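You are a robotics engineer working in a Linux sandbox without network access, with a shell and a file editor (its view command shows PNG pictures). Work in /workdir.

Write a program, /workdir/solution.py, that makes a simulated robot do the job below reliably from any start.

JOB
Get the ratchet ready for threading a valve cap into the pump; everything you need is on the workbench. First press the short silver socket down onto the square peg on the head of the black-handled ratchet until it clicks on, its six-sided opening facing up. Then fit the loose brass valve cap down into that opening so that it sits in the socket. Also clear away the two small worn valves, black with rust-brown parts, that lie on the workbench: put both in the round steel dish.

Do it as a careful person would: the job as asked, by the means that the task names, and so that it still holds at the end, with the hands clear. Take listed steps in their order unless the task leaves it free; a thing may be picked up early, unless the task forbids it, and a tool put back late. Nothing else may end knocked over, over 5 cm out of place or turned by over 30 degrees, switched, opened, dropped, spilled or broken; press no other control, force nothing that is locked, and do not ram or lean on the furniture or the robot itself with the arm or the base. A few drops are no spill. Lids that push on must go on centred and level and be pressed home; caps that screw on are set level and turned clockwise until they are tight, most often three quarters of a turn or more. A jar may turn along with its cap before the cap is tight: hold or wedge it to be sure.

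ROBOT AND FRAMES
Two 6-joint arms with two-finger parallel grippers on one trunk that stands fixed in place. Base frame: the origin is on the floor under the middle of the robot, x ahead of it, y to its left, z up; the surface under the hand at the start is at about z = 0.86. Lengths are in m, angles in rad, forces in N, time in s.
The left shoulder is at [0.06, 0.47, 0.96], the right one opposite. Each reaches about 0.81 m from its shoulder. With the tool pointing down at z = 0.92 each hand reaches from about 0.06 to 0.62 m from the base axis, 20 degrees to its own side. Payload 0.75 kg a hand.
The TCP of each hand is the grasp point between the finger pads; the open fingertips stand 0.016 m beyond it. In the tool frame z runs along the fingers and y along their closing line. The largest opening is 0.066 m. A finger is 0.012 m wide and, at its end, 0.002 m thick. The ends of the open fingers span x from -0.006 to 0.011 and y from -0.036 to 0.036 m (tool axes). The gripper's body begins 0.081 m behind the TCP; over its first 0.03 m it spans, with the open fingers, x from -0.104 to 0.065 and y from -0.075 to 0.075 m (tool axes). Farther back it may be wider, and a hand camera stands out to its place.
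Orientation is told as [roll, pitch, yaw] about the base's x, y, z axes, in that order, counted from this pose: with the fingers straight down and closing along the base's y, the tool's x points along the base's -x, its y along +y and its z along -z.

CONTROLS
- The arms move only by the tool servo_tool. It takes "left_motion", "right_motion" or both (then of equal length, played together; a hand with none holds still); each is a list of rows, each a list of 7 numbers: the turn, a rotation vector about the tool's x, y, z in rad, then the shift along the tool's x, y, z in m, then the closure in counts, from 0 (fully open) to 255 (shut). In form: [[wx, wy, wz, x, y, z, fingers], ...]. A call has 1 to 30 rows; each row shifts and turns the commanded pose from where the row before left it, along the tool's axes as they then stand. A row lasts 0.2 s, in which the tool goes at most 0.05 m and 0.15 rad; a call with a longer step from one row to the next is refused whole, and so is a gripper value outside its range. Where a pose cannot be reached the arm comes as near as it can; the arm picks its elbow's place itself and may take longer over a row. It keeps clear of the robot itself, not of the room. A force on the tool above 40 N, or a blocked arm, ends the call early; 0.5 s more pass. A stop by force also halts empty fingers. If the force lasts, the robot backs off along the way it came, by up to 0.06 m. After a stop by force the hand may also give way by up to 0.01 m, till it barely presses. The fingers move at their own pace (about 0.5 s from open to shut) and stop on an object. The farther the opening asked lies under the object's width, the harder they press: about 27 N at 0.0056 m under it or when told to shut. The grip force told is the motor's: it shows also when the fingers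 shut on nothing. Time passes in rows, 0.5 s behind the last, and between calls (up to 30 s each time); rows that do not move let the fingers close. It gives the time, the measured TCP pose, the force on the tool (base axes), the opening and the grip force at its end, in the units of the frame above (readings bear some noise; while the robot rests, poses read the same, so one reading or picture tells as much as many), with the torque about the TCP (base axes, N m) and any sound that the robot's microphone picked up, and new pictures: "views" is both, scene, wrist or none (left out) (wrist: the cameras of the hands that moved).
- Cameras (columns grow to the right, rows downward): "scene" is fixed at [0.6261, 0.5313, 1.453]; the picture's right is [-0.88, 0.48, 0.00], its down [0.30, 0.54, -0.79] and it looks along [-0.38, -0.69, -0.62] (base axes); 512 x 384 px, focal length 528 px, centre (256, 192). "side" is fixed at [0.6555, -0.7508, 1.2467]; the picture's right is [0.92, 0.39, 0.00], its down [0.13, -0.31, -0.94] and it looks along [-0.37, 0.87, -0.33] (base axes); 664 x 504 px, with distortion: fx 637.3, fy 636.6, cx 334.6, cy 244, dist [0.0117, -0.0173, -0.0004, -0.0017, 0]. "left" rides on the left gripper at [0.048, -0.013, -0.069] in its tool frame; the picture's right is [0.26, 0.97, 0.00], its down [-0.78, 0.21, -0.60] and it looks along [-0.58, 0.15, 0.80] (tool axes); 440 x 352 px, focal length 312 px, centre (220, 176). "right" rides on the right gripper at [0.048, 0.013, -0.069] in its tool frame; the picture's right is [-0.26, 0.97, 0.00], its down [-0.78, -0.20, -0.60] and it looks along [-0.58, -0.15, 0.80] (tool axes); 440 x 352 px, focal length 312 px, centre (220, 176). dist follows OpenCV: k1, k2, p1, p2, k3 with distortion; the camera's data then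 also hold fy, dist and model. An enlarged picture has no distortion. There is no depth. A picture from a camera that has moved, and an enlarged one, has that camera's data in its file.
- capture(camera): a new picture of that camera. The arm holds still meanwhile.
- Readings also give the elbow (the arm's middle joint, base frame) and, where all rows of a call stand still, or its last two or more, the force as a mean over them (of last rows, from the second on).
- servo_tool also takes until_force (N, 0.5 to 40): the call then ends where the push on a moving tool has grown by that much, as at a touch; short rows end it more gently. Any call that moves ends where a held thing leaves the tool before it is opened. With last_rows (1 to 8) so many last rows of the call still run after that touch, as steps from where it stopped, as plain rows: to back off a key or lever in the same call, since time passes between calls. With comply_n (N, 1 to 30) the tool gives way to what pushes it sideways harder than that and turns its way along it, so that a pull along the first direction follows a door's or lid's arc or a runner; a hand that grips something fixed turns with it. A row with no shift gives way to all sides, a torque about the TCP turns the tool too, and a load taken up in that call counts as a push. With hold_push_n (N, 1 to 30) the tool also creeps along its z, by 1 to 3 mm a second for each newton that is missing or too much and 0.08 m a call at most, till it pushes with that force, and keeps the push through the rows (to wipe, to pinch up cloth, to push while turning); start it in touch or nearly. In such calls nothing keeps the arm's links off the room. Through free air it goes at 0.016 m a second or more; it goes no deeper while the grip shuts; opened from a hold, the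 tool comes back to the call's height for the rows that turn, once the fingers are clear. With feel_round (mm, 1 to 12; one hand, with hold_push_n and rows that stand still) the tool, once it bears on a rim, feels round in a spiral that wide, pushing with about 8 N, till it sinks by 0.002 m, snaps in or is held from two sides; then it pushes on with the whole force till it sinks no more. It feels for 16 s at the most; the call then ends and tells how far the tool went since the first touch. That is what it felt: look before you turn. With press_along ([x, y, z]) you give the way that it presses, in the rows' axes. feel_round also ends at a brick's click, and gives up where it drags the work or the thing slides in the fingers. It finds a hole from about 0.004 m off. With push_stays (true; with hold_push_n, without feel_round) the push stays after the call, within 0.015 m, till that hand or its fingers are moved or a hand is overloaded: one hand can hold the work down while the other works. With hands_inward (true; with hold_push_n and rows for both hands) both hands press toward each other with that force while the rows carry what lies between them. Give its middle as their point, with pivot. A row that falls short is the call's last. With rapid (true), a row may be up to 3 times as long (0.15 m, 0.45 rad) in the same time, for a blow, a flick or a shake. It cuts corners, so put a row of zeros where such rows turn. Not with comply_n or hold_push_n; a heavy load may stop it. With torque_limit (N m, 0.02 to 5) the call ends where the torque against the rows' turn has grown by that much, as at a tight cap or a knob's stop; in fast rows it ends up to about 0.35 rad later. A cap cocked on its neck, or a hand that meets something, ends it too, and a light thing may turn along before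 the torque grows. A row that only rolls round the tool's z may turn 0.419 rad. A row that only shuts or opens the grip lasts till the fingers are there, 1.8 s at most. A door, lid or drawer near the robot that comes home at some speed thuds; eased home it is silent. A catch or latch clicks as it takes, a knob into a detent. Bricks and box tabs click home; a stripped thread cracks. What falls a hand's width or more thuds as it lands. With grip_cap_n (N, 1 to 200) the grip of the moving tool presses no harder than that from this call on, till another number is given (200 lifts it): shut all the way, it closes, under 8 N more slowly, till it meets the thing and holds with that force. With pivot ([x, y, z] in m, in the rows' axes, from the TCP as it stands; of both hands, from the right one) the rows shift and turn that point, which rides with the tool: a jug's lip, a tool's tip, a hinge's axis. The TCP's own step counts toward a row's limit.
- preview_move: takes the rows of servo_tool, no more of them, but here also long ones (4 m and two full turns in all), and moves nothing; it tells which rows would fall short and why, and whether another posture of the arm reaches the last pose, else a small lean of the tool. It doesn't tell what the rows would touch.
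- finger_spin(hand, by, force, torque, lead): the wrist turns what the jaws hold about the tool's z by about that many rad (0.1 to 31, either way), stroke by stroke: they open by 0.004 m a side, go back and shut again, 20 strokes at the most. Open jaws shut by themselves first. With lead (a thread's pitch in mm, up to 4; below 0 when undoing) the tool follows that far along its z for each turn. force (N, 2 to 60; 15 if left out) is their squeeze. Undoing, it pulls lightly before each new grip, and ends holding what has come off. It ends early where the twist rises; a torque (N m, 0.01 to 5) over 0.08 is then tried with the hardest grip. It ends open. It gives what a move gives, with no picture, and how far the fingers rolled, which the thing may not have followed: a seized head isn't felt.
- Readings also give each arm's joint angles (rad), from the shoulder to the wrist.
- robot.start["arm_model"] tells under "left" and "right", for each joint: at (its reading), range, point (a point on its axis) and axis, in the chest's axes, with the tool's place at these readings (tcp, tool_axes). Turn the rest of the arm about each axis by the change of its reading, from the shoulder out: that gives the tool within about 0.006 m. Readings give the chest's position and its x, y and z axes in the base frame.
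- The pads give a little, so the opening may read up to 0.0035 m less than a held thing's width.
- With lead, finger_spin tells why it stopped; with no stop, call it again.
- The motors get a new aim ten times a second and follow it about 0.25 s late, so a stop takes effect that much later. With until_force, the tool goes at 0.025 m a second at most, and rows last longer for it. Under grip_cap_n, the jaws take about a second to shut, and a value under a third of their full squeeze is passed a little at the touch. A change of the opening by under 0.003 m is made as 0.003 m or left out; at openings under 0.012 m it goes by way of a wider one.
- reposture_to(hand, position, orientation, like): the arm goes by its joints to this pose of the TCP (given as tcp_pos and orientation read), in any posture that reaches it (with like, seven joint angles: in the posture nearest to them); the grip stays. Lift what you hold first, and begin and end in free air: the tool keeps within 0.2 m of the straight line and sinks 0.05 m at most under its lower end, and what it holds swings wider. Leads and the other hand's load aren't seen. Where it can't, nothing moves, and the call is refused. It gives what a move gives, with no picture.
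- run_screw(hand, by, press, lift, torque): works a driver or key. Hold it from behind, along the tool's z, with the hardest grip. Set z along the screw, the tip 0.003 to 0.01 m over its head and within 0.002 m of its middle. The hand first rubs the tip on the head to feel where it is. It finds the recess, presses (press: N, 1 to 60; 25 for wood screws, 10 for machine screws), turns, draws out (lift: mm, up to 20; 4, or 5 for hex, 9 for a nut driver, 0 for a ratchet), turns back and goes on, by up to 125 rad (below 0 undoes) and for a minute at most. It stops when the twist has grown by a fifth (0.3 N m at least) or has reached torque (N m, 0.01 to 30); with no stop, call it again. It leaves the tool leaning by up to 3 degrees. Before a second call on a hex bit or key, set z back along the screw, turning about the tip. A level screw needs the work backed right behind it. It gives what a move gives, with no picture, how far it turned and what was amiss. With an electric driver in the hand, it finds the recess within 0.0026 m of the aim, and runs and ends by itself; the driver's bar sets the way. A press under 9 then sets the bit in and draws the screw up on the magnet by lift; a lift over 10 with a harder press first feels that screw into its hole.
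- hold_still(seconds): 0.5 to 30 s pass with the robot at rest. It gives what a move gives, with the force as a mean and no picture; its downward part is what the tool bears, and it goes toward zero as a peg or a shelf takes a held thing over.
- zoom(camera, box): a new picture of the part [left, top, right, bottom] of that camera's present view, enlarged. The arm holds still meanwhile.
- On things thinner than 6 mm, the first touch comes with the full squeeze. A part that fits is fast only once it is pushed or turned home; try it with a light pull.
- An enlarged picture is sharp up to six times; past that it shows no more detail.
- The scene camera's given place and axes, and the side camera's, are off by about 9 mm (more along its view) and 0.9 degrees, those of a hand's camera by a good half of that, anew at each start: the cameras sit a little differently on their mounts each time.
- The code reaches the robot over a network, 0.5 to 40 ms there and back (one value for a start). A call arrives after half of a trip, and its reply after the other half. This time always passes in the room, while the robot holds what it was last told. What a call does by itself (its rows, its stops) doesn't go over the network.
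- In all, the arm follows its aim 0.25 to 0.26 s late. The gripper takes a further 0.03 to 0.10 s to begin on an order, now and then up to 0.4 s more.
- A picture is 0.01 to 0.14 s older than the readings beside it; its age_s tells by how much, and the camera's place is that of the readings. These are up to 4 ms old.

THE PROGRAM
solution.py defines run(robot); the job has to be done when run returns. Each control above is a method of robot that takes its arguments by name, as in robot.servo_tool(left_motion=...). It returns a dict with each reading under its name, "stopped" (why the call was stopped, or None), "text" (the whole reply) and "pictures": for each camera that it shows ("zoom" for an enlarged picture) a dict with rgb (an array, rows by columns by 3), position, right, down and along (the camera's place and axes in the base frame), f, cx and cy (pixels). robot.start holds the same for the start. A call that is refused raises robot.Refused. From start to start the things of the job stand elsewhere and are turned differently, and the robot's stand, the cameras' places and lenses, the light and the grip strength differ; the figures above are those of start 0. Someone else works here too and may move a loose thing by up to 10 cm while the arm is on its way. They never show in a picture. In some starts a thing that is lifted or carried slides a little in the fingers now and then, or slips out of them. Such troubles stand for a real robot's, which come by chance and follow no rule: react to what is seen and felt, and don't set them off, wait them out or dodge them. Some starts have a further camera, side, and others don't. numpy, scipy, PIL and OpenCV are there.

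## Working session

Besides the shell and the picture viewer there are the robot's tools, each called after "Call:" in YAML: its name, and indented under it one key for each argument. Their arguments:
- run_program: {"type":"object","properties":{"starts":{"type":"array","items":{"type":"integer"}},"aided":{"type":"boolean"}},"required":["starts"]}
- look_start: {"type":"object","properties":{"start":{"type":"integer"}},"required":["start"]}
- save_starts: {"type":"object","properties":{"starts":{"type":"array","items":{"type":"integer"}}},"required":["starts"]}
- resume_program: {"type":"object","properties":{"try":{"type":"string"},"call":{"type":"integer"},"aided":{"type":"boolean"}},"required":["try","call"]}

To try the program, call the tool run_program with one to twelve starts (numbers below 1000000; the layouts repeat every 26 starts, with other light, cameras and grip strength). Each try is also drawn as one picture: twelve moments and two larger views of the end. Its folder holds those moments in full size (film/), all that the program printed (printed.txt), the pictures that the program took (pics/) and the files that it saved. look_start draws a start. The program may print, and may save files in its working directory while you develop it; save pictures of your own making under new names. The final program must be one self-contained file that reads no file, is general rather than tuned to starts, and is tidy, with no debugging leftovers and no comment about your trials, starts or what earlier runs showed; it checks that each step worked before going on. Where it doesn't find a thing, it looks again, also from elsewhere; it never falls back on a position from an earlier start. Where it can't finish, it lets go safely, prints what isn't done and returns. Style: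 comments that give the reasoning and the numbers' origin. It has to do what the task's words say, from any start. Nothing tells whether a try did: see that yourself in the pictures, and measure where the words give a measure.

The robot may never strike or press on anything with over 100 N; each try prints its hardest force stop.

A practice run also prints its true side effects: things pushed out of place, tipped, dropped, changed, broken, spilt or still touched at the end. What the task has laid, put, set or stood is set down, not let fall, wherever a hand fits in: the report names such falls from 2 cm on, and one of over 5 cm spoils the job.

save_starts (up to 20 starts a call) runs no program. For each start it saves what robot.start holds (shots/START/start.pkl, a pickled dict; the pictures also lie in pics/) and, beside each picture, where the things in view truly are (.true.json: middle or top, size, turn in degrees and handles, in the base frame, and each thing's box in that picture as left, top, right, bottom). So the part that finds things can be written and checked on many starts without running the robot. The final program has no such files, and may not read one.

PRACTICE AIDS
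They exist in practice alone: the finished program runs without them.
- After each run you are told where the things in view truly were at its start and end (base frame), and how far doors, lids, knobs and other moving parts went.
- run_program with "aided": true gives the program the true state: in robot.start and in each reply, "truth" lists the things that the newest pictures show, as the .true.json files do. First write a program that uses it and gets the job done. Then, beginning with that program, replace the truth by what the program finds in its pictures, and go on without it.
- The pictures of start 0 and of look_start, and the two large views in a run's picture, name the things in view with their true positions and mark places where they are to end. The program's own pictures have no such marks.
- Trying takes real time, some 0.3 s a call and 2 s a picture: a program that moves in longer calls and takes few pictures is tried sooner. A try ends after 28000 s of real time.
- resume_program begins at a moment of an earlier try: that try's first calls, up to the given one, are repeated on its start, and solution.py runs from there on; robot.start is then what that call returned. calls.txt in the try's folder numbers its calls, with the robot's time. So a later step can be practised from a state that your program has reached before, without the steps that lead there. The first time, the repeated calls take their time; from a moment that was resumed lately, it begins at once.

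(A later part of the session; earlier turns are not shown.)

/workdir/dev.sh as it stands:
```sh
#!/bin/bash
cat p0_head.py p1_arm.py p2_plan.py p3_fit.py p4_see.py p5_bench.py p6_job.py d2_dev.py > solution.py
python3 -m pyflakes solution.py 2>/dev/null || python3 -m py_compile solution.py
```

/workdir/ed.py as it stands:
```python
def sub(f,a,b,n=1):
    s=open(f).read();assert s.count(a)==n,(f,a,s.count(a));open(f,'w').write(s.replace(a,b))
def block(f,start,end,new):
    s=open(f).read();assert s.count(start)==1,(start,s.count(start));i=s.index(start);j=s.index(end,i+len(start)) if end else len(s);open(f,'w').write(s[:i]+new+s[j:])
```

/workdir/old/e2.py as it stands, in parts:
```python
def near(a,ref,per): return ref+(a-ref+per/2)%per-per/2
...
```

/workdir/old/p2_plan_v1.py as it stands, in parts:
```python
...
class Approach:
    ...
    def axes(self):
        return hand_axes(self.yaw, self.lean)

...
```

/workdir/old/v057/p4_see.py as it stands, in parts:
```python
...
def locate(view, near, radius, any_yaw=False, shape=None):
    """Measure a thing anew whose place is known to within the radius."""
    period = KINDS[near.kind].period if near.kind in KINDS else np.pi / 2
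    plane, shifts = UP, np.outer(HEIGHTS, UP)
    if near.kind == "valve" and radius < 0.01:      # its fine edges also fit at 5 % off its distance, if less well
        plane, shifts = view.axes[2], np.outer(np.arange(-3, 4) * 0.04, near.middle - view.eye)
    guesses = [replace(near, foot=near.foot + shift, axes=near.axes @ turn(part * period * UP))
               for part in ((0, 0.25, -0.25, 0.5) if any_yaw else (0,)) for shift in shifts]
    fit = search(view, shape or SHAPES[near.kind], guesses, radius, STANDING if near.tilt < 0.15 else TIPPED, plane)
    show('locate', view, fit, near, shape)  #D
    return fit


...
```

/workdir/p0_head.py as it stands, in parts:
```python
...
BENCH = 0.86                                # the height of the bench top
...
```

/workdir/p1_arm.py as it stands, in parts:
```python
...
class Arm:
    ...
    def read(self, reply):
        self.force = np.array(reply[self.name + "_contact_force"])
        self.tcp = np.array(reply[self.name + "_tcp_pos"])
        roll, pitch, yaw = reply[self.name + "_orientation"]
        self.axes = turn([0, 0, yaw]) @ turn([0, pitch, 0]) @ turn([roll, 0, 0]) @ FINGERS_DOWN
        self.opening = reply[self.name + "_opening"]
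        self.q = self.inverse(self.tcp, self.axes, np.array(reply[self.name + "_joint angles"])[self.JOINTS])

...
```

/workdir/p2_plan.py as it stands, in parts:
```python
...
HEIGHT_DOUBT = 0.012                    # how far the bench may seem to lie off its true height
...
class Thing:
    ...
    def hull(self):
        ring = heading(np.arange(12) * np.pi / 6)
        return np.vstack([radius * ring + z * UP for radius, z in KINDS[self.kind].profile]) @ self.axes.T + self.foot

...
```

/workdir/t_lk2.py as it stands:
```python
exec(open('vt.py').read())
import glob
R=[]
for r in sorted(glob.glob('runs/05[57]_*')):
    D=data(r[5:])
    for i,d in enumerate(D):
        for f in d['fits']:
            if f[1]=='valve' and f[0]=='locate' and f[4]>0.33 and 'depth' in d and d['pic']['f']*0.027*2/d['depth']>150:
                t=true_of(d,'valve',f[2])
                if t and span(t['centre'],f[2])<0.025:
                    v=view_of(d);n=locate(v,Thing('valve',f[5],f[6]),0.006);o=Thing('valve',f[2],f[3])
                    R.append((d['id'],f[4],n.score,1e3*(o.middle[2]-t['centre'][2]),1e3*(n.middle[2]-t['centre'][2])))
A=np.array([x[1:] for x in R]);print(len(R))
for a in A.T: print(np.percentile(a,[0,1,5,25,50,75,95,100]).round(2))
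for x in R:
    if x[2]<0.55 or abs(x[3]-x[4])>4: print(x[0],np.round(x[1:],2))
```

```bash
cd /workdir && sed -n 1,230p p4_see.py
```

```text
# ---------------------------------------------------------------- the shapes, as measured in the pictures

BRASS = (4, 0, -4)      # against the mat, brass has a log ratio of red to blue of 0.25 to 0.7
CHROME = (0, 0, 1.25)   # and the highlights of chrome are lighter by 0.4 to 0.9


def socket_shape(mounted=False, opening=True, in_view=0.8):
    """Mounted, it has the ratchet's head under it; without the opening it fits whether or not the cap is in."""
    shape = Shape(in_view)
    if mounted:
        shape.marking(0.0155, -0.002).body(0.0164, -0.0135, -0.004, rims=[0])
    else:
        shape.tone(0.0144, 0.032, CHROME, 85).tone(0.01, 0.018, CHROME, 85)
    shape.body(0.0122, 0, 0.007, rims=[0]).body(0.0122, 0.007, 0.012, flare=0.0028).body(0.015, 0.012, 0.027)
    shape.body(0.015, 0.030, 0.032, flare=-0.0006, rims=[1]).cores.pop()    # this core would hide the opening
    if not opening:
        return shape
    shape.marking(0.0136, 0.032, 6, spacing=0.001)
    shape.marking(0.0122, 0, face=-UP, spacing=0.003).marking(0.0068, 0, 4, face=-UP)
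    for corner in np.arange(6) * np.pi / 3:         # the walls of the opening, as far down as they are always seen
        top, beside = 0.0131 * heading(np.array([corner, corner + np.pi / 3])) + 0.031 * UP
        shape.line(top - 0.004 * UP, top, -heading(corner), UP, shape.BOTH, spacing=0.001)
        shape.line(top, beside, -heading(corner + np.pi / 6), UP, shape.BOTH)
    return shape


def cap_shape(head_only=False):
    shape = Shape().body(0.0127, 0.0171, 0.0241, 6).marking(0.0112, 0.025).marking(0.0051, 0.025)
    shape.body(0.0121, 0.0159, 0.0171, rims=[0]).tone(0.0105, 0.02, BRASS, 80)    # the top may glare white
    if not head_only:
        shape.body(0.0063, 0, 0.007, rims=[0]).body(0.0099, 0.007, 0.0143, rims=[0])
        shape.marking(0.0063, 0, face=-UP)
    for flat in (np.arange(6) + 0.5) * np.pi / 3:   # the chamfer draws an arch along the top of each flat
        for corner in (flat - np.pi / 6, flat + np.pi / 6):
            shape.line(0.0127 * heading(corner) + 0.0241 * UP, 0.011 * heading(flat) + 0.025 * UP,
                       heading(flat), UP + 0.7 * heading(flat), spacing=0.001)
    return shape


def valve_shape():
    shape = Shape().body(0.0075, 0, 0.0032, rims=[0]).body(0.0081, 0.0032, 0.0075, rims=[0])
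    shape.marking(0.0048, 0.018).marking(0.0017, 0.018).marking(0.0042, 0, face=-UP).tone(0.005, 0.004, BRASS, 85)
    for rib in np.arange(4) * np.pi / 2:
        out = heading(rib)
        for side in (heading(rib - np.pi / 2), heading(rib + np.pi / 2)):
            low, knee, top = (radius * out + 0.00135 * side + z * UP
                              for radius, z in ((0.0077, 0.0075), (0.0077, 0.0145), (0.0048, 0.0175)))
            shape.line(low, knee, out, out + side / 2, spacing=0.001)
            shape.line(knee, top, out + 0.6 * UP, out + 0.6 * UP, spacing=0.001)
    return shape


def peg_shape(in_view=0.8):
    """The square peg and the dark disc it stands on."""
    lower, upper = (Shape.corners(0.00627, z, 4) for z in (SEAT, PEG_TOP))
    shape = Shape(in_view).marking(0.01175, SEAT)
    # A valve has much the same outline, but no chrome round it: that is 0.7 or more lighter than the disc.
    shape.tone(0.0135, SEAT, (0, 0, 1.5)).tone(0.009, SEAT, (0, 0, -1.5))
    for k in range(4):
        face, before = heading((k + 1) * np.pi / 2), heading(k * np.pi / 2)
        shape.line(lower[k], upper[k], face, before, spacing=0.001)
        shape.line(upper[k], upper[k + 1], face, UP, spacing=0.0007)
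        shape.line(lower[k], lower[k + 1], face, face, spacing=0.002)
    return shape


def dish_shape(close=False):
    """The rim; from close above, where only a third of it shows past the fingers, the floor's edge as well."""
    shape = Shape(0.3 if close else 0.8).marking(DISH_RADIUS, DISH_HEIGHT, spacing=0.004)
    return shape.marking(0.063, DISH_FLOOR, spacing=0.004) if close else shape


def fingers_shape(opening):
    """The edges of both fingers that the hand's camera sees, those of the three-cornered hole in each among them."""
    shape = Shape()
    for side in (-1, 1):
        at = partial(finger_point, opening, side)
        edges = [(at(0, -0.8), at(0, 0.8), 0.0008), (at(0.001, -1), at(0.035, -1), 0.002),
                 (at(0.01, 1), at(0.028, 1), 0.002), (at(0.001, 1, True), at(0.018, 1, True), 0.0015)]
        for slope in (0.195, -0.351):
            start, end = (np.r_[slope * back - 0.0011, at(0.0178 + back, 0)[1:]] for back in (0.001, 0.016))
            edges.append((start, end, 0.0012))
        for start, end, spacing in edges:
            shape.line(start, end, -UP, -UP, spacing=spacing)
    return shape


SHAPES = {"socket": socket_shape(), "cap": cap_shape(), "valve": valve_shape(),
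          "peg": peg_shape(), "dish": dish_shape()}
MOUNTED, MOUNTED_OUTSIDE = socket_shape(mounted=True), socket_shape(mounted=True, opening=False)
CAP_HEAD, DISH_CLOSE = cap_shape(head_only=True), dish_shape(close=True)
HALF_HIDDEN = {"peg": peg_shape(0.4), "socket": socket_shape(mounted=True, in_view=0.4)}
# The hub of the washer's wheel is a white disc in a black tyre.
HUB = Shape(0.6).marking(HUB_RADIUS, 0, spacing=0.004).tone(0.06, 0, (0, 0, 0.8)).tone(0.08, 0, (0, 0, -0.8))
# The least score of a fit that is believed. Glare always wipes out some edges, so even a true fit stays under 0.8.
SURE = {"socket": 0.38, "cap": 0.42, "valve": 0.5, "peg": 0.48, "dish": 0.34, "washer": 0.5, "ratchet": 0.15}

# How far a fit may stray, along and about the base's axes. The hand's camera is up to 6 degrees off its reading.
STANDING = [0.02, 0.02, 0.005, 0.05, 0.05, 0.3]
TIPPED = [0.02, 0.02, 0.005, 0.2, 0.2, 0.3]
IN_HAND = [0.004, 0.004, 0.004, 0.15, 0.15, 0.15]
TRIM = [0.002, 0.002, 0.002, 0.01, 0.01, 0.01]
HEIGHTS = (-0.007, 0.0, 0.007)      # guesses that, with the slack of a fit, cover HEIGHT_DOUBT


def locate(view, near, radius, any_yaw=False, shape=None):
    """Measure a thing anew whose place is known to within the radius."""
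    period = KINDS[near.kind].period if near.kind in KINDS else np.pi / 2
    plane, shifts = UP, np.outer(HEIGHTS, UP)
    if near.kind == "valve" and radius < 0.01:      # its fine edges also fit at 5 % off its distance, if less well
        ray, lifts = near.middle - view.eye, HEIGHT_DOUBT * np.linspace(-1, 1, 9) + BENCH - near.hull()[:, 2].min()
        plane, shifts = view.axes[2], np.outer([0, *lifts], ray / ray[2])
    guesses = [replace(near, foot=near.foot + shift, axes=near.axes @ turn(part * period * UP))
               for part in ((0, 0.25, -0.25, 0.5) if any_yaw else (0,)) for shift in shifts]
    fit = search(view, shape or SHAPES[near.kind], guesses, radius, STANDING if near.tilt < 0.15 else TIPPED, plane)
    show('locate', view, fit, near, shape)  #D
    return fit


def confirmed(fit):
    """The fit of a thing that has to be there for the work to go on."""
    if fit.score < SURE[fit.kind]:
        raise Setback(f"the {fit.kind} is not where it was")
    return fit


def identify(view, kind, place):
    """Measure a loose part near the place, which may be standing, lying on its side or upside down."""
    spins = [turn(part * KINDS[kind].period * UP) for part in (0, 0.25, 0.5, 0.75)]
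    rests = [(spins, HEIGHTS, STANDING, 0.04),      # standing is by far the likeliest, so it gets a head start
             ([turn([np.pi, 0, 0]) @ spin for spin in spins], HEIGHTS, STANDING, 0.0)]
    rests += [([turn(yaw * UP) @ turn([0, tilt, 0]) @ spin for yaw in YAWS for spin in spins[::2]], (0.0,), TIPPED, 0.0)
              for tilt in KINDS[kind].lying]
    fits = []
    for poses, lifts, slack, head_start in rests:
        guesses = [Thing(kind, place, axes).resting(place + lift * UP) for axes in poses for lift in lifts]
        fit = search(view, SHAPES[kind], guesses, 0.018, slack)
        detail = len(SHAPES[kind].outline(view, fit.axes, fit.foot)[0])     # a sparse outline fits by chance more often
        fits.append(((fit.score + head_start) * detail ** 0.25, fit))
    return max(fits, key=lambda entry: entry[0])[1]


def locate_washer(view):
    """The pressure washer at the back of the bench, by the hub of the wheel that it turns toward the robot."""
    facing, level = turn([0, -np.pi / 2, 0]), BENCH + WHEEL_RADIUS
    guesses = [Thing("washer", np.array([0.56, y, level + lift]), facing)
               for y in np.arange(-0.3, 0.31, 0.15) for lift in (-0.02, 0, 0.02)]
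    hub = search(view, HUB, guesses, 0.08, [0.03, 0.03, 0.03, 0.1, 0.1, 0.1])
    # The hub's size gives its distance well; its known height and facing take the camera's error out of the direction.
    ray, drop = turn(np.cross(hub.axis, facing[:, 2])) @ (hub.foot - view.eye), view.eye[2] - level
    return replace(hub, foot=view.eye + np.sqrt(max(0.0, ray @ ray - drop ** 2)) * heading(bearing(ray)) - drop * UP)


def read_head(hand, foot):
    """What is on the ratchet's head: the bare peg, the socket and the cap in that, each None where it is not seen."""
    peg = hand.sight(Thing("peg", foot), 0.04, any_yaw=True)
    if peg.score > SURE["peg"]:
        return peg, None, None
    socket = hand.sight(Thing("socket", foot + SEAT * UP), 0.04, shape=MOUNTED_OUTSIDE)
    if socket.score < SURE["socket"]:
        return None, None, None
    rim = socket.at(KINDS["socket"].height)
    if not CAP_HEAD.likeness(hand.view, socket.axes, rim - SOCKET_DEPTH * socket.axis)[0]:
        return None, locate(hand.view, socket, 0.004, any_yaw=True, shape=MOUNTED), None
    view = hand.close_up(replace(socket, foot=socket.at(0.015)), 0.008)

    def cap_at(depth, tilt):
        guesses = [Thing("cap", rim - depth * socket.axis, turn(tilt * heading(way)) @ socket.axes @ turn(yaw * UP))
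                   for way in YAWS[::4] for yaw in YAWS[:4]]
        return search(view, CAP_HEAD, guesses, 0.004 + 0.01 * tilt, [0.002, 0.002, 0.002, 0.07, 0.07, 0.3])

    cap = cap_at(SOCKET_DEPTH - 0.001, 0.05)
    show('cap_on', view, cap, socket, CAP_HEAD)  #D
    if cap.score < SURE["cap"]:     # it may be cocked, caught on the rim or lying across it
        cap = likeliest([cap, cap_at(0.012, 0.3), cap_at(0.007, 0.15), cap_at(0.007, 0.5), identify(view, "cap", rim)])
        show('cap_on', view, cap, socket, CAP_HEAD)  #D
    return None, socket, cap


def stage_of(socket, cap):
    """How far the work on the ratchet is. A cap caught on the socket's rim by its shoulder is only 7 mm deep."""
    if not (socket and cap):
        return "socket on" if socket else "bare"
    depth = (socket.at(KINDS["socket"].height) - cap.foot) @ socket.axis
    log('  cap depth', mm(depth), 'tilt', round(np.degrees(angle_between(cap.axis, socket.axis))))  #D
    return "cap in" if depth > 0.012 and angle_between(cap.axis, socket.axis) < 0.25 else "cap caught"


def engraving_votes(view, socket):
    """For each of the socket's six flats, how much this view speaks for the size being engraved over it.

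    The engraving is 78 degrees wide and 19 to 23 mm up, and is centred over a side of the square hole. It may be
    lighter or darker than the chrome, so it is told by its fine strokes, which the chrome above and below it lacks.
    """
    around, heights = np.radians(np.arange(0, 360, 1.5)), np.arange(0.014, 0.0271, 0.0005)
    outward = heading(around) @ socket.axes.T
    points = socket.foot + heights[:, None, None] * socket.axis + 0.015 * outward
    sight = view.eye - points[-1]
    seen = ((sight * outward).sum(1) > 0.25 * np.linalg.norm(sight, axis=1)) & view.shows(view.pixels(points)).all(0)
    level = np.log(sample(view.rgb, view.pixels(points)).mean(2) + 10)
    fine, coarse = (cv2.GaussianBlur(level, (0, 0), width, sigmaY=1) for width in (0.8, 2.5))
    strokes = cv2.blur(np.abs(fine - coarse), (9, 1))
    below, band, above = (strokes[(heights > low) & (heights < high)].mean(0)
                          for low, high in ((0, 0.0172), (0.0192, 0.0233), (0.0252, 1)))
    votes = (band / (np.maximum(below, above) + 0.002) - 1).clip(0, 1) - 0.15
    return np.array([votes[seen & (np.abs(nearest(around - flat, 0, 2 * np.pi)) < 0.65)].sum()
                     for flat in (np.arange(6) + 0.5) * np.pi / 3])


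def valves_in(view, dish):
    """The valves in the dish: dark spots on its shiny floor, with a hint of brass that the glare has left them."""
    floor = np.mgrid[-70:71, -70:71, 0:1].reshape(3, 141, 141).T / 1000 + dish.at(DISH_FLOOR)   # a millimetre grid
    pixels = view.pixels(floor + KINDS["valve"].glint * UP)
    red, _, blue = cv2.split(sample(view.tone_map, pixels))
    darkness = cv2.morphologyEx(blue, cv2.MORPH_BLACKHAT, cv2.getStructuringElement(cv2.MORPH_ELLIPSE, (29, 29)))
    inside = view.shows(pixels) & (np.linalg.norm(floor - dish.at(DISH_FLOOR), axis=2) < 0.058)
    dark = cv2.morphologyEx(((darkness > 0.4) & inside).astype(np.uint8), cv2.MORPH_CLOSE, np.ones((7, 7), np.uint8))
    count, labels = cv2.connectedComponents(cv2.morphologyEx(dark, cv2.MORPH_OPEN, np.ones((5, 5), np.uint8)))
    spots = [labels == label for label in range(1, count)]
    yellow = red - blue - np.median((red - blue)[inside])
    # A valve covers 200 square millimetres or more, and its brass is 0.3 or more redder than the floor.
    return [Thing("valve", floor[spot].mean(0))
            for spot in spots if spot.sum() > 100 and np.percentile(yellow[spot], 90) > 0.15]


# ---------------------------------------------------------------- spotting things by colour

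class Chart:
    """A view redrawn as seen from straight above, sorted into brass, bright steel and black against the grey mat."""
```

```bash
cd /workdir && python3 - <<'E'
from ed import *
s=open('p4_see.py').read()
old='''        ray, lifts = near.middle - view.eye, HEIGHT_DOUBT * np.linspace(-1, 1, 9) + BENCH - near.hull()[:, 2].min()
        plane, shifts = view.axes[2], np.outer([0, *lifts], ray / ray[2])
'''
new='''        plane, shifts = view.axes[2], np.outer(np.arange(-3, 4) * 0.04, near.middle - view.eye)
'''
assert old in s
open('p4_see.py','w').write(s.replace(old,new))
E
./dev.sh; time python3 t_lk2.py; sed -i 's/np.arange(-3, 4) \* 0.04, near.middle/np.arange(-4, 5) * 0.04, near.middle/' p4_see.py; ./dev.sh; python3 t_lk2.py
```

```text
193
[0.4  0.44 0.58 0.64 0.67 0.69 0.72 0.76]
[0.26 0.37 0.56 0.64 0.67 0.69 0.72 0.76]
[-7.32 -5.98 -2.33  1.14  3.82  6.71 12.07 15.95]
[-6.23 -5.04 -2.22  1.65  3.92  6.88 11.94 19.14]
055s27#71 [0.63 0.55 8.06 7.05]
055s37#70 [0.59 0.55 0.16 0.53]
055s41#79 [0.58 0.6  4.55 9.25]
055s41#86 [0.6  0.6  0.78 7.69]
055s46#153 [0.6  0.26 8.94 5.71]
055s51#178 [ 0.62  0.38  8.34 11.05]
055s51#188 [0.67 0.52 5.7  7.38]
057s48#78 [ 0.66  0.54 12.13 17.5 ]
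057s49#70 [ 0.58  0.47 13.17 19.14]
057s50#80 [0.6  0.28 2.27 2.88]
057s53#69 [0.66 0.43 5.7  4.56]
057s54#79 [ 0.62  0.62 -7.32  4.12]
057s56#71 [ 0.58  0.47  4.12 14.64]
057s58#84 [ 0.44  0.69 14.44  2.98]
057s58#85 [ 0.44  0.67 15.95  2.53]
057s58#116 [ 0.58  0.63 -5.96  2.55]
057s58#117 [ 0.56  0.66 -3.88  2.9 ]
193
[0.4  0.44 0.58 0.64 0.67 0.69 0.72 0.76]
[0.26 0.37 0.56 0.64 0.67 0.69 0.72 0.76]
[-7.32 -5.98 -2.33  1.14  3.82  6.71 12.07 15.95]
[-6.23 -5.04 -2.02  1.65  4.12  6.88 12.09 20.63]
055s27#71 [0.63 0.55 8.06 7.05]
055s37#70 [0.59 0.55 0.16 0.53]
055s41#79 [0.58 0.6  4.55 9.25]
055s41#86 [0.6  0.6  0.78 7.69]
055s46#153 [0.6  0.26 8.94 5.71]
055s51#178 [ 0.62  0.38  8.34 11.05]
055s51#188 [0.67 0.52 5.7  7.38]
057s48#78 [ 0.66  0.54 12.13 17.5 ]
057s49#70 [ 0.58  0.47 13.17 19.14]
057s50#80 [ 0.6   0.31  2.27 20.63]
057s53#69 [0.66 0.43 5.7  4.56]
057s54#79 [ 0.62  0.62 -7.32  4.12]
057s56#71 [ 0.58  0.49  4.12 14.77]
057s58#84 [ 0.44  0.69 14.44  2.98]
057s58#85 [ 0.44  0.67 15.95  2.53]
057s58#116 [ 0.58  0.63 -5.96  2.55]
057s58#117 [ 0.56  0.66 -3.88  2.9 ]
real	0m14.340s
user	0m14.149s
sys	0m0.131s
```

```bash
cd /workdir && cat p6_job.py
```

```text
# ---------------------------------------------------------------- handling parts

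class Handler(Bench):
    """Takes parts up and sets them down."""

    SPOTS = np.array([[x, y, BENCH] for x in np.arange(0.31, 0.48, 0.02) for y in np.arange(-0.32, 0.33, 0.02)])

    def grasps(self, part):
        """The ways to take a part, the best first: a cap by its flats, and a lying part across or else end to end."""
        if 0.7 < part.tilt < 2.4:
            yaws = bearing(part.axis) + np.arange(4) * np.pi / 2
        else:
            yaws = part.yaw + np.arange(6) * np.pi / 3 if part.kind == "cap" else YAWS
        ways = []
        for hand, yaw, lean in product(self.hands, yaws, LEANS[LEANS > -0.2] if part.tilt < 0.7 else LEANS):
            axes = hand_axes(yaw, lean)
            tcp, breadth = part.hold(axes) - axes @ HOLD, part.breadth(axes)
            way = way_at(hand, tcp, axes, breadth + APPROACH, self.things(part))
            if way and hand.posture(tcp + run_in(axes), axes) is not None:
                blind = 30 * self.hidden(part.foot, tcp + run_in(axes), axes) + 4 * self.hidden(part.foot, tcp, axes)
                ways.append(replace(way, cost=way.cost + blind + 10 * (breadth != KINDS[part.kind].width)))
        return sorted(ways, key=lambda way: way.cost)

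    def fetch(self, find, goals, but=(), leans=(-1, 1)):
        """Take up the part that find gives, in a way that can bring it to one of its goals; return the hand.

        If there is no good way, because the part has fallen over or is too far off, it is first set down anew.
        """
        for detours in range(4):
            part = find()
            ways, direct, tried = self.grasps(part), None, set()
            for way in ways:
                # The goals come in several yaws, so that of the ways with one hand and lean only the best counts.
                lean = round(lean_of(way.axes), 2)
                beaten = direct and way.cost > direct.cost
                if leans[0] < lean < leans[1] and (way.hand, lean) not in tried and not beaten:
                    tried.add((way.hand, lean))
                    end = delivery(way.hand, part.seen_from(way.tcp, way.axes), goals(part), self.things(part, *but))
                    direct = cheapest([direct, end and replace(way, cost=way.cost + end.cost)])
            best = cheapest([direct, *(self.detour(part, ways, hand, detours) for hand in self.hands)])
            log('fetch', brief(part), 'direct', way_text(direct), 'best', way_text(best))  #D
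            if not best:
                raise Setback(f"the {part.kind} is out of reach")
            self.grasp(best, part)
            if best is direct:
                return best.hand
            self.set_aside(best.hand)
        raise Setback("a part cannot be brought into a good place")

    def detour(self, part, ways, hand, earlier):
        """The best of the ways for this hand to take a part that is then to be set aside, with the cost of both.

        With each earlier detour another one costs more, above all one that would leave the part lying once again.
        """
        def cost(way):
            ends = (part.turned(hand_axes(0, lean) @ way.axes.T) for lean in LEANS)
            return way.cost + (1 + earlier) * min(map(unrest, ends))

        way = min((way for way in ways if way.hand is hand), key=cost, default=None)
        end = way and self.refuge(hand, part.seen_from(way.tcp, way.axes), part.foot, self.things(part))
        return end and replace(way, cost=way.cost + end.cost + 6 + earlier * (10 + unrest(end.goal)))

    def grasp(self, way, part):
        """Come down along the fingers, looking and correcting on the way; shut; lift; see how the part is held."""
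        hand, tcp, axes, kind = way.hand, way.tcp, way.axes, part.kind
        back, breadth = run_in(axes), part.breadth(axes)

        def aim(radius):
            nonlocal part, tcp, axes
            seen = confirmed(hand.sight(part, radius))
            if kind == "cap" or part.tilt > 0.7:
                axes = turn(turn_vector(seen.axes @ part.axes.T)[2] * UP) @ axes
            before, part, tcp = tcp, seen, seen.hold(axes) - axes @ HOLD
            return np.linalg.norm(tcp - before)

        self.park(but=hand)
        hand.fingers(breadth + APPROACH)
        self.move(hand, tcp + back, axes)
        if aim(0.025) > 0.01:
            hand.follow([(tcp + back, axes)])
            aim(0.01)
        hand.follow([(tcp + share * back, axes) for share in (1, 0.7, 0.4, 0.1)])
        hand.place(tcp, axes, 0.0015, 2)
        if not self.hidden(part.foot, tcp, axes) and aim(0.006) > 0.0015:
            hand.place(tcp, axes, 0.0015, 2)
        hand.fingers(0)
        log('  opening', hand.opening)  #D
        if not -0.006 < hand.opening - breadth < 0.005:       # ribs and corners make a few millimetres
            hand.fingers(breadth + APPROACH)
            raise Setback(f"the fingers did not close on the {kind}")
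        hand.load = part
        if kind == "socket":
            self.socket = None
        if kind == "cap":
            self.cap = None
        hand.shift(0.012 * UP, 0.004)
        hand.measure_load()

    def set_down(self, way):
        """From above the goal, lower what the hand holds until it rests, and let go."""
        way.hand.shift(way.tcp + HEIGHT_DOUBT * UP - way.hand.tcp, 0.012)
        way.hand.lower(way.tcp, way.axes, HEIGHT_DOUBT)
        way.hand.release()

    def refuge(self, hand, held, start, others):
        """The best way to put a held part on a free spot: upright if the wrist allows, and in reach of its goal."""
        gaps = np.min([thing.extent(self.SPOTS)[0] for thing in others], axis=0)
        free = [not self.in_dish(Thing("spot", spot)) for spot in self.SPOTS] & (gaps > 0.03)
        costs = ((0.06 - gaps).clip(0) / 0.015) ** 2 + (np.hypot(*(self.SPOTS - start)[:, :2].T) / 0.3) ** 2
        target = (self.dish if held.kind == "valve" else self.ratchet).foot
        finishers = [other for other in self.hands if span(other.shoulder, target) < 0.6] or self.hands
        goals = []
        for lean in LEANS:
            part = held.turned(hand_axes(0, lean))
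            # Standing a part up takes a steep lean, for which it has to be well within the arm's reach.
            takers, reach = (finishers, 0.54) if part.tilt < 0.7 else ([hand], 0.42)
            excess = np.min([np.hypot(*(self.SPOTS - taker.shoulder)[:, :2].T) for taker in takers], axis=0) - reach
            total = unrest(part) + costs + (excess.clip(0) / 0.03) ** 2
            goals += [(total[spot], part.turned(turn(yaw * UP)).resting(self.SPOTS[spot]))
                      for spot in np.flatnonzero(free)[np.argsort(total[free])[:40:2]] for yaw in YAWS[::2]]
        return delivery(hand, held, goals, others)

    def set_aside(self, hand):
        way = self.refuge(hand, hand.held, hand.tcp, self.things())
        if not way:
            raise Setback("there is no room to set a part down")
        log('aside', way_text(way), brief(way.goal))  #D
        self.move(hand, way.tcp + 0.02 * UP, way.axes)
        hand.measure_load()
        goal = hand.load.resting(np.r_[way.goal.middle[:2], BENCH])
        self.set_down(Way(hand, *carrying(hand.held, goal), 0.0))
        self.leads.append(Thing(goal.kind, np.r_[goal.middle[:2], BENCH], score=1.1))

    def let_go(self):
        """After a setback, set down whatever a hand still holds."""
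        for hand in self.hands:
            for tries_left in (2, 1, 0):
                try:
                    if hand.held:
                        hand.fingers(0)
                    if not hand.held or hand.opening < 0.004:
                        hand.held = None
                    elif hand.held.kind == "socket" and hand.clicked:       # it is fast on the ratchet
                        hand.release()
                    elif tries_left:
                        self.set_aside(hand)
                    else:
                        hand.lower(hand.tcp - (hand.load.hull()[:, 2].min() - BENCH) * UP, hand.axes, HEIGHT_DOUBT)
                        hand.release()
                except Setback as setback:
                    print(f"While letting go: {setback}.")

    def line_up(self, hand, target, pose):
        """Bring what the hand holds to a few millimetres over the peg or the socket; return that as it is seen there.

        pose gives the TCP and axes for a height over the target. The load hides much of what is straight under it,
        so the target is measured from aside: first from afar, then from close by on either side. The error in the
        camera's turn misplaces it opposite ways in those two, so their mean is taken, and trimmed from above.
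        """
        shape = HALF_HIDDEN[target.kind]
        top = KINDS["socket"].height if target.kind == "socket" else PEG_TOP - PEG_LENGTH / 2

        def vantage(offsets, radius):
            """The first of these offsets (aside, back, up) from which the most of the target shows, and its pose."""
            outlook, choices = hand.outlook(), []
            for aside, back, height in offsets:
                tcp, axes = pose(target, height)
                across = heading(bearing(axes[:, 1]))
                tcp = tcp + aside * across + back * np.cross(UP, across)
                ring = target.at(top) + (0.013 + radius / 2) * heading(YAWS)
                shown = outlook.shows(outlook.pixels((ring - tcp) @ axes)).mean()
                if hand.posture(tcp, axes) is not None:
                    choices.append((shown - 6 * np.linalg.norm([aside, back, height]), tcp, axes))
            return max(choices, key=lambda choice: choice[0], default=None)

        def sight(offsets, radius, travel):
            choice = vantage(offsets, radius)
            if not choice:
                return None
            _, tcp, axes = choice
            log('    vantage', mm(tcp - pose(target, 0)[0]), round(choice[0], 2))  #D
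            if travel:
                self.move(hand, tcp, axes)
            else:
                hand.shift(tcp - hand.tcp, 0.015)
            hand.measure_load()
            seen = hand.sight(target, radius, radius > 0.02, shape)
            NOW['sightings'].append(seen)  #D
            return seen if seen.score > SURE[seen.kind] else None

        NOW['sightings'] = []  #D
        backs = np.arange(-0.04, 0.031, 0.005)
        seen = (sight(product([0.045, 0.06, 0.075], backs, [0.025]), 0.03, True)
                or sight(product([-0.045, -0.06, -0.075], backs, [0.025]), 0.03, True))
        if not seen:
            raise Setback(f"the {target.kind} is not where it was")
        target = seen
        left, right = (sight(product(side * np.arange(0.02, 0.046, 0.005), backs, [0.012]), 0.01, False) or seen
                       for side in (1, -1))
        halfway = turn(turn_vector(right.axes @ left.axes.T) / 2)
        target = replace(left, foot=(left.foot + right.foot) / 2).turned(halfway)
        NOW['sightings'].append(target)  #D
        hand.follow([pose(target, 0.012)])
        hand.measure_load()
        if not hand.held.score:
            raise Setback(f"the {hand.held.kind} cannot be made out between the fingers")
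        view = hand.close_up(target, 0.003)
        seen = search(view, shape, [target], 0.006, TRIM, view.axes[2])
        show('trim', view, seen, target, shape)  #D
        target = seen if seen.score > SURE[seen.kind] else target
        hand.place(*pose(target, 0.005))
        return target


# ---------------------------------------------------------------- the job

class Job(Handler):
    ATTEMPTS = 10

    def __init__(self, robot):
        super().__init__(robot)
        self.keys = []      # the flats to try as lying over a side of the socket's square hole, as angles from its x
        self.valves_taken = 0

    def persist(self, task):
        """Work at a task, with a fresh look round after each setback; tell whether it is done."""
        for attempt in range(self.ATTEMPTS):
            try:
                if attempt or not self.surveys:
                    self.survey()
                task()
                return True
            except Setback as setback:
                print(f"Looking again: {setback}.")
                log('SETBACK', setback)  #D
                self.let_go()
        return False

    def prepare_ratchet(self):
        for _ in range(6):
            stage = self.examine_ratchet()
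            if stage == "bare" or not any(hand.clicked for hand in self.hands):
                self.mount_socket()
            elif stage != "cap in":
                self.seat_cap()
            else:
                return
        raise Setback("the ratchet is still not ready")

    def clear_valves(self):
        for _ in range(4):
            self.examine_dish()
            if min(len(self.stored), self.valves_taken) >= 2:       # a reflection in the dish must not pass for one
                return
            self.store_valve()
        raise Setback("the valves are still not both in the dish")

    def find_socket(self):
        """The socket, with its key read if it stands: only two of its six flats line up with its square hole."""
        socket, view = (self.socket, None) if self.socket else self.find("socket")
        eyes, votes = ([view.eye], engraving_votes(view, socket)) if view else ([], np.zeros(6))
        while socket.tilt < 0.7 and votes.max() < 8 and len(eyes) < 3:
            hand = self.inspect(socket.foot, eyes)
            socket = confirmed(hand.sight(socket, 0.03))
            eyes.append(hand.view.eye)
            votes += engraving_votes(hand.view, socket)
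        log('  votes', votes.round(1))  #D
        ranking = (np.argsort(-np.maximum(votes[:3], votes[3:])) + 0.5) * np.pi / 3
        self.keys = ranking[[0, 0, 0] if votes.max() > 3 else [0, 1, 2, 0]]
        self.socket = self.socket and socket
        return socket

    def mount_socket(self):
        """Take the socket, from the bench or from where it sits loose on the peg, and press it on until it clicks."""
        self.peg = self.peg or Thing("peg", self.ratchet.foot)

        def goals(socket, rank=0):
            yaws = np.arange(4) * np.pi / 2 - self.keys[rank] if socket.tilt < 0.7 else []
            return [(0, Thing("socket", self.peg.at(PEG_TOP), self.peg.axes @ turn(yaw * UP))) for yaw in yaws]

        # The hand leans a further 20 degrees for the fitting, which the wrist allows only from a modest lean.
        hand = self.fetch(self.find_socket, goals, [self.ratchet], leans=(0.14, 0.42))
        for rank in range(len(self.keys)):
            way = delivery(hand, hand.held, goals(hand.load, rank), self.things(self.ratchet))
            if not way or not -0.05 < lean_of(way.axes) < 0.55:
                raise Setback("the socket has turned too far in the fingers")
            log('thread', rank, way_text(way))  #D
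            hand.clicked = False
            if self.thread_socket(hand, self.keys[rank], way.goal.yaw):
                self.press_socket(hand)
                return
            hand.ease()
            hand.shift((self.peg.at(PEG_TOP + 0.01)[2] - hand.load.foot[2]) * UP, 0.003)
            hand.measure_load()
        raise Setback("the socket does not go onto the peg")

    def thread_socket(self, hand, key, yaw):
        """Work the socket's hole onto the peg; tell whether it has gone in.

        The fit is too close to be aimed at. So the socket is tilted toward the robot and slid outward along the
        peg's diagonal, until the peg's near corner catches in the hole's, which centres it; then it is righted.
        """
        tilt, stroke = 0.35, 0.0055
        outward = nearest(self.peg.yaw + np.pi / 4, bearing(self.peg.foot - hand.shoulder), np.pi / 2)

        def pose(peg, height, along=-stroke, share=1.0):
            diagonal = nearest(np.pi / 4, outward - peg.yaw, np.pi / 2)
            tilted = turn(-share * tilt * heading(diagonal + np.pi / 2))
            keyed = turn(nearest(-key, yaw - peg.yaw, np.pi / 2) * UP)
            foot = peg.at(PEG_TOP) + height * UP + along * heading(peg.yaw + diagonal)
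            return carrying(hand.held, Thing("socket", foot, peg.axes @ tilted @ keyed))

        self.peg = peg = self.line_up(hand, self.peg, pose)
        self.ratchet = replace(self.ratchet, foot=np.r_[peg.foot[:2], BENCH])
        trace('hover', hand, peg, PEG_TOP, outward)  #D
        # The socket touches 1 mm down. It should slide with hardly any push, or it would drag the ratchet along.
        if hand.lower(*pose(peg, -0.002), step=0.0018):
            peg = replace(peg, foot=peg.foot + (hand.load.foot[2] + 0.001 - peg.at(PEG_TOP)[2]) * UP)
            log('     early touch')  #D
        trace('touch', hand, peg, PEG_TOP, outward)  #D
        for part in np.arange(-3, 5).reshape(2, 4) / 4:
            hand.follow([pose(peg, -0.002, along) for along in stroke * part])
        trace('slid', hand, peg, PEG_TOP, outward)  #D
        for part in np.arange(11, -1, -1).reshape(4, 3) / 12:
            hand.follow([pose(peg, -0.008 + 0.004 * share, stroke, share) for share in part])
        hand.measure_load()
        trace('righted', hand, peg, PEG_TOP, outward)  #D
        # The righting aims 8 mm down, at the catch. On top of the peg, the socket may seem up to 4 mm down.
        return hand.clicked or hand.load.foot[2] < peg.at(PEG_TOP - 0.0045)[2]

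    def press_socket(self, hand):
        """Press the threaded socket until it clicks. The catch takes about 15 N.

        A sideways push, or a clockwise twist against the ratchet's pawl, makes the socket bind on the peg. Twisting it
        the free way under the push loosens it, and so does letting go: each further try begins with a new hold.
        """
        self.socket = replace(hand.load, foot=np.r_[hand.load.foot[:2], self.peg.at(SEAT)[2]])
        for again, most in enumerate((22, 28, 28, 28)):
            if again:
                hand.shift(self.socket.hold(hand.axes) + 0.002 * UP - hand.axes @ HOLD - hand.tcp, 0.005)
                hand.fingers(0)
                hand.load = self.socket
            hand.press(most)
            for _ in range(3):
                if not hand.clicked:
                    hand.twist(0.06)
            hand.release()
            if hand.clicked:
                return

    def seat_cap(self):
        """Take the cap, from the bench or from where it has caught on the socket, and lower it into the socket."""
        rim = KINDS["socket"].height

        def goals(cap):
            yaws = np.arange(6) * np.pi / 3 if cap.tilt < 0.7 else []
            return [(0, Thing("cap", self.socket.at(rim), self.socket.axes @ turn(yaw * UP))) for yaw in yaws]

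        def pose(socket, height):
            axes = socket.axes @ turn(nearest(0, way.goal.yaw - socket.yaw, np.pi / 3) * UP)
            return carrying(hand.held, Thing("cap", socket.at(rim) + height * UP, axes))

        hand = self.fetch(lambda: self.cap or self.find("cap")[0], goals, [self.ratchet, self.socket])
        for _ in range(3):
            way = delivery(hand, hand.held, goals(hand.load), self.things(self.ratchet, self.socket))
            if not way or not -0.2 < lean_of(way.axes) < 0.85:
                raise Setback("the cap has turned too far in the fingers")
            log('seat', way_text(way))  #D
            self.socket = self.line_up(hand, self.socket, pose)
            trace('hover', hand, self.socket, rim, 0)  #D
            hand.lower(*pose(self.socket, -SOCKET_DEPTH), 0.002)
            trace('down', hand, self.socket, rim, 0)  #D
            # The cap's shoulder would catch on the rim at 7 mm; past 10 mm it is in.
            if hand.load.foot[2] < self.socket.at(rim - 0.01)[2]:
                self.cap = hand.load
                hand.release()
                return
            hand.ease()
            hand.shift(0.018 * UP, 0.004)
            hand.measure_load()
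        raise Setback("the cap does not go into the socket")

    def store_valve(self):
        # Spots 25 mm from the middle leave room for the fingers, both toward the wall and toward the other valve.
        spots = np.r_[self.dish.foot[:2], BENCH + DISH_FLOOR] + 0.025 * heading(np.arange(6) * np.pi / 3)
        spots = [spot for spot in spots if all(span(spot, valve.foot) > 0.02 for valve in self.stored)]

        def goals(valve):
            return [(sum((0.02 / span(spot, other.foot)) ** 2 * 10 for other in self.stored),
                     valve.turned(turn(yaw * UP)).resting(spot)) for spot in spots for yaw in YAWS[::2]]

        hand = self.fetch(lambda: self.find("valve")[0], goals)
        self.valves_taken += 1
        way = delivery(hand, hand.held, goals(hand.load), self.things())
        if not way:
            raise Setback("the dish is out of reach")
        hover = (DISH_HEIGHT - DISH_FLOOR) * UP     # level with the rim, where the fingers still clear it
        log('store', way_text(way), brief(way.goal))  #D
        self.move(hand, way.tcp + hover, way.axes)
        moved = (confirmed(locate(hand.look(), self.dish, 0.025, shape=DISH_CLOSE)).foot - self.dish.foot) * [1, 1, 0]
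        hand.follow([(way.tcp + moved + hover, way.axes)])
        self.set_down(replace(way, tcp=way.tcp + moved))


def run(robot):
    job = Job(robot)
    ready = job.persist(job.prepare_ratchet)
    cleared = job.persist(job.clear_valves)
    ready = ready and job.persist(job.prepare_ratchet)      # the hands have worked close by: see that all still holds
    job.persist(job.park)
    if not ready:
        print("Not done: " + ("the cap is not in the socket." if any(hand.clicked for hand in job.hands)
                              else "the socket is not on the ratchet, and so the cap is not in it."))
    if not cleared:
        print(f"Not done: only {len(job.stored)} of the two valves seen in the dish.")
    if ready and cleared:
        print("Done: the socket has clicked on, the cap sits in it, and both valves are in the dish.")
```

```bash
cd /workdir && cat vt.py | head -60; cat d0_log.py | head -60; grep -n "def sight" -A22 p2_plan.py p3_fit.py p4_see.py p5_bench.py | head -80
```

```text
from tools import *
def log(*a): print(*a)
def mm(v): return (np.array(v)*1e3).round(1)
_show=show
def show(*a): pass
exec(''.join(open(f).read() for f in ('p0_head.py','p1_arm.py','p2_plan.py','p3_fit.py','p4_see.py')))
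np.set_printoptions(legacy='1.25',suppress=True,linewidth=200,precision=2)
def draw(view,items,box=None,scale=2,gain=1.0):
    im=np.clip(view.rgb*gain,0,255).astype(np.uint8)
    if box is None: box=(0,0,im.shape[1],im.shape[0])
    M=np.float32([[scale,0,-scale*box[0]],[0,scale,-scale*box[1]]])
    im=cv2.warpAffine(im,M,(int(scale*(box[2]-box[0])),int(scale*(box[3]-box[1]))),flags=cv2.INTER_CUBIC)
    for k,fit in enumerate(items):
        _,px,_=SHAPES[fit.kind].outline(view,fit.axes,fit.foot)
        for p in px: cv2.circle(im,tuple(np.round((p-box[:2])*scale*8).astype(int).clip(-99999,99999).tolist()),8,[(255,0,0),(0,255,255),(0,255,0)][k%3],-1,cv2.LINE_AA,3)
    return im
def crop(view,items,size=220,m=1.25,gain=1.3):
    f=items[0];_,px,_=SHAPES[f.kind].outline(view,f.axes,f.foot);c=(px.min(0)+px.max(0))/2;h=np.ptp(px,axis=0).max()/2*m
    b=np.r_[c-h,c+h];return draw(view,items,b,size/(b[2]-b[0]),gain)
MOUNTS=pickle.load(open('mounts.pkl','rb'))
def view_of(d,detail=None,mask=False):
    h=Hand.__new__(Hand);h.held=d['held'] and Thing(*d['held']);h.opening=d['opening']
    if 'seen' in d: h.fingers_seen=Thing('fingers',*d['seen'])
    else: x=MOUNTS[d['id'].split('#')[0].replace('s','_start')+d['arm']];h.fingers_seen=Thing('fingers',x[:3],turn(x[3:]))
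    return h.view_of(d['pic'],d['tcp'],d['axes'],(detail or Hand.DETAIL)*d['depth'] if 'depth' in d else np.inf,mask)
NM={'socket':'wrench socket','cap':'brass valve cap','valve':'worn valve','dish':'steel parts dish','peg':'ratchet wrench drive','ratchet':'ratchet wrench drive'}
def true_of(d,kind,near=None):
    l=[t for t in d['truth'] if t['name']==NM[kind]]
    if not l: return None
    return min(l,key=lambda t:span(t['centre'],d['tcp'] if near is None else near))
import builtins, pickle
_LOG=open('log.txt','w')
def log(*a): builtins.print(*a,file=_LOG,flush=True)
np.set_printoptions(legacy='1.25',suppress=True,linewidth=200)
def mm(v): return (np.array(v)*1e3).round(1)
NM={'wrench socket':'socket','brass valve cap':'cap','worn valve':'valve','steel parts dish':'dish','ratchet wrench drive':'ratchet'}
DATA=[]
def keep(tag,arm,reply,cam):
    p=dict(reply['pictures'][cam]);p['png']=cv2.imencode('.png',p.pop('rgb'))[1]
    DATA.append(dict(tag=tag,arm=arm.name,pic=p,tcp=arm.tcp,axes=arm.axes,opening=arm.opening,truth=reply.get('truth'),clock=arm.reply['clock']))
    pickle.dump(DATA,open('data.pkl','wb'))
p4_see.py:407:    def sight(self, near, doubt, any_yaw=False, shape=None):
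p4_see.py-408-        """Measure a thing: first find it, then have it fill the picture, so that the exposure suits its glare."""
p4_see.py-409-        if doubt > 0.006:
p4_see.py-410-            near = locate(self.close_up(near, doubt), near, doubt, any_yaw, shape)
p4_see.py-411-            if near.score < 0.15:
p4_see.py-412-                return near
p4_see.py-413-        return locate(self.close_up(near, 0.003), near, 0.006, any_yaw, shape)
p4_see.py-414-
p4_see.py-415-    def measure_load(self):
p4_see.py-416-        """Fit the load near its last pose; unless that is plainly right, wherever it may have slid; then close in."""
p4_see.py-417-        if self.held.kind == "valve":       # too little of a valve shows between the fingers
p4_see.py-418-            return
p4_see.py-419-        # Degrees about the tool's x, about the fingers' closing line and about the load's own axis; mm along the view.
p4_see.py-420-        narrow = [-6, 0, 6], [-10, 0, 10], [0], [-4, 0, 4]
p4_see.py-421-        wide = [-12, 0, 12], range(-90, 91, 15), [-20, 0, 20], [-4, 4]
p4_see.py-422-        hold, fit = self.tcp + self.axes @ HOLD, replace(self.load, score=0.0)
p4_see.py-423-        for spread, doubt in (narrow, 0.003), (wide, 0.018), (narrow, 0.003), (narrow, 0.003):
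p4_see.py-424-            view, guesses = self.close_up(fit, doubt, masks_load=False), []
p4_see.py-425-            for roll, pitch, spin, depth in product(*spread):
p4_see.py-426-                rotation = turn(self.axes @ np.radians([roll, pitch, 0])) @ turn(np.radians(spin) * fit.axis)
p4_see.py-427-                guesses.append(fit.moved(rotation, hold - rotation @ hold + depth / 1000 * view.axes[2]))
p4_see.py-428-            stay = refine(view, SHAPES[fit.kind], fit, fit, TRIM)
p4_see.py-429-            other = search(view, SHAPES[fit.kind], guesses, max(doubt, 0.008), IN_HAND, view.axes[2])
```

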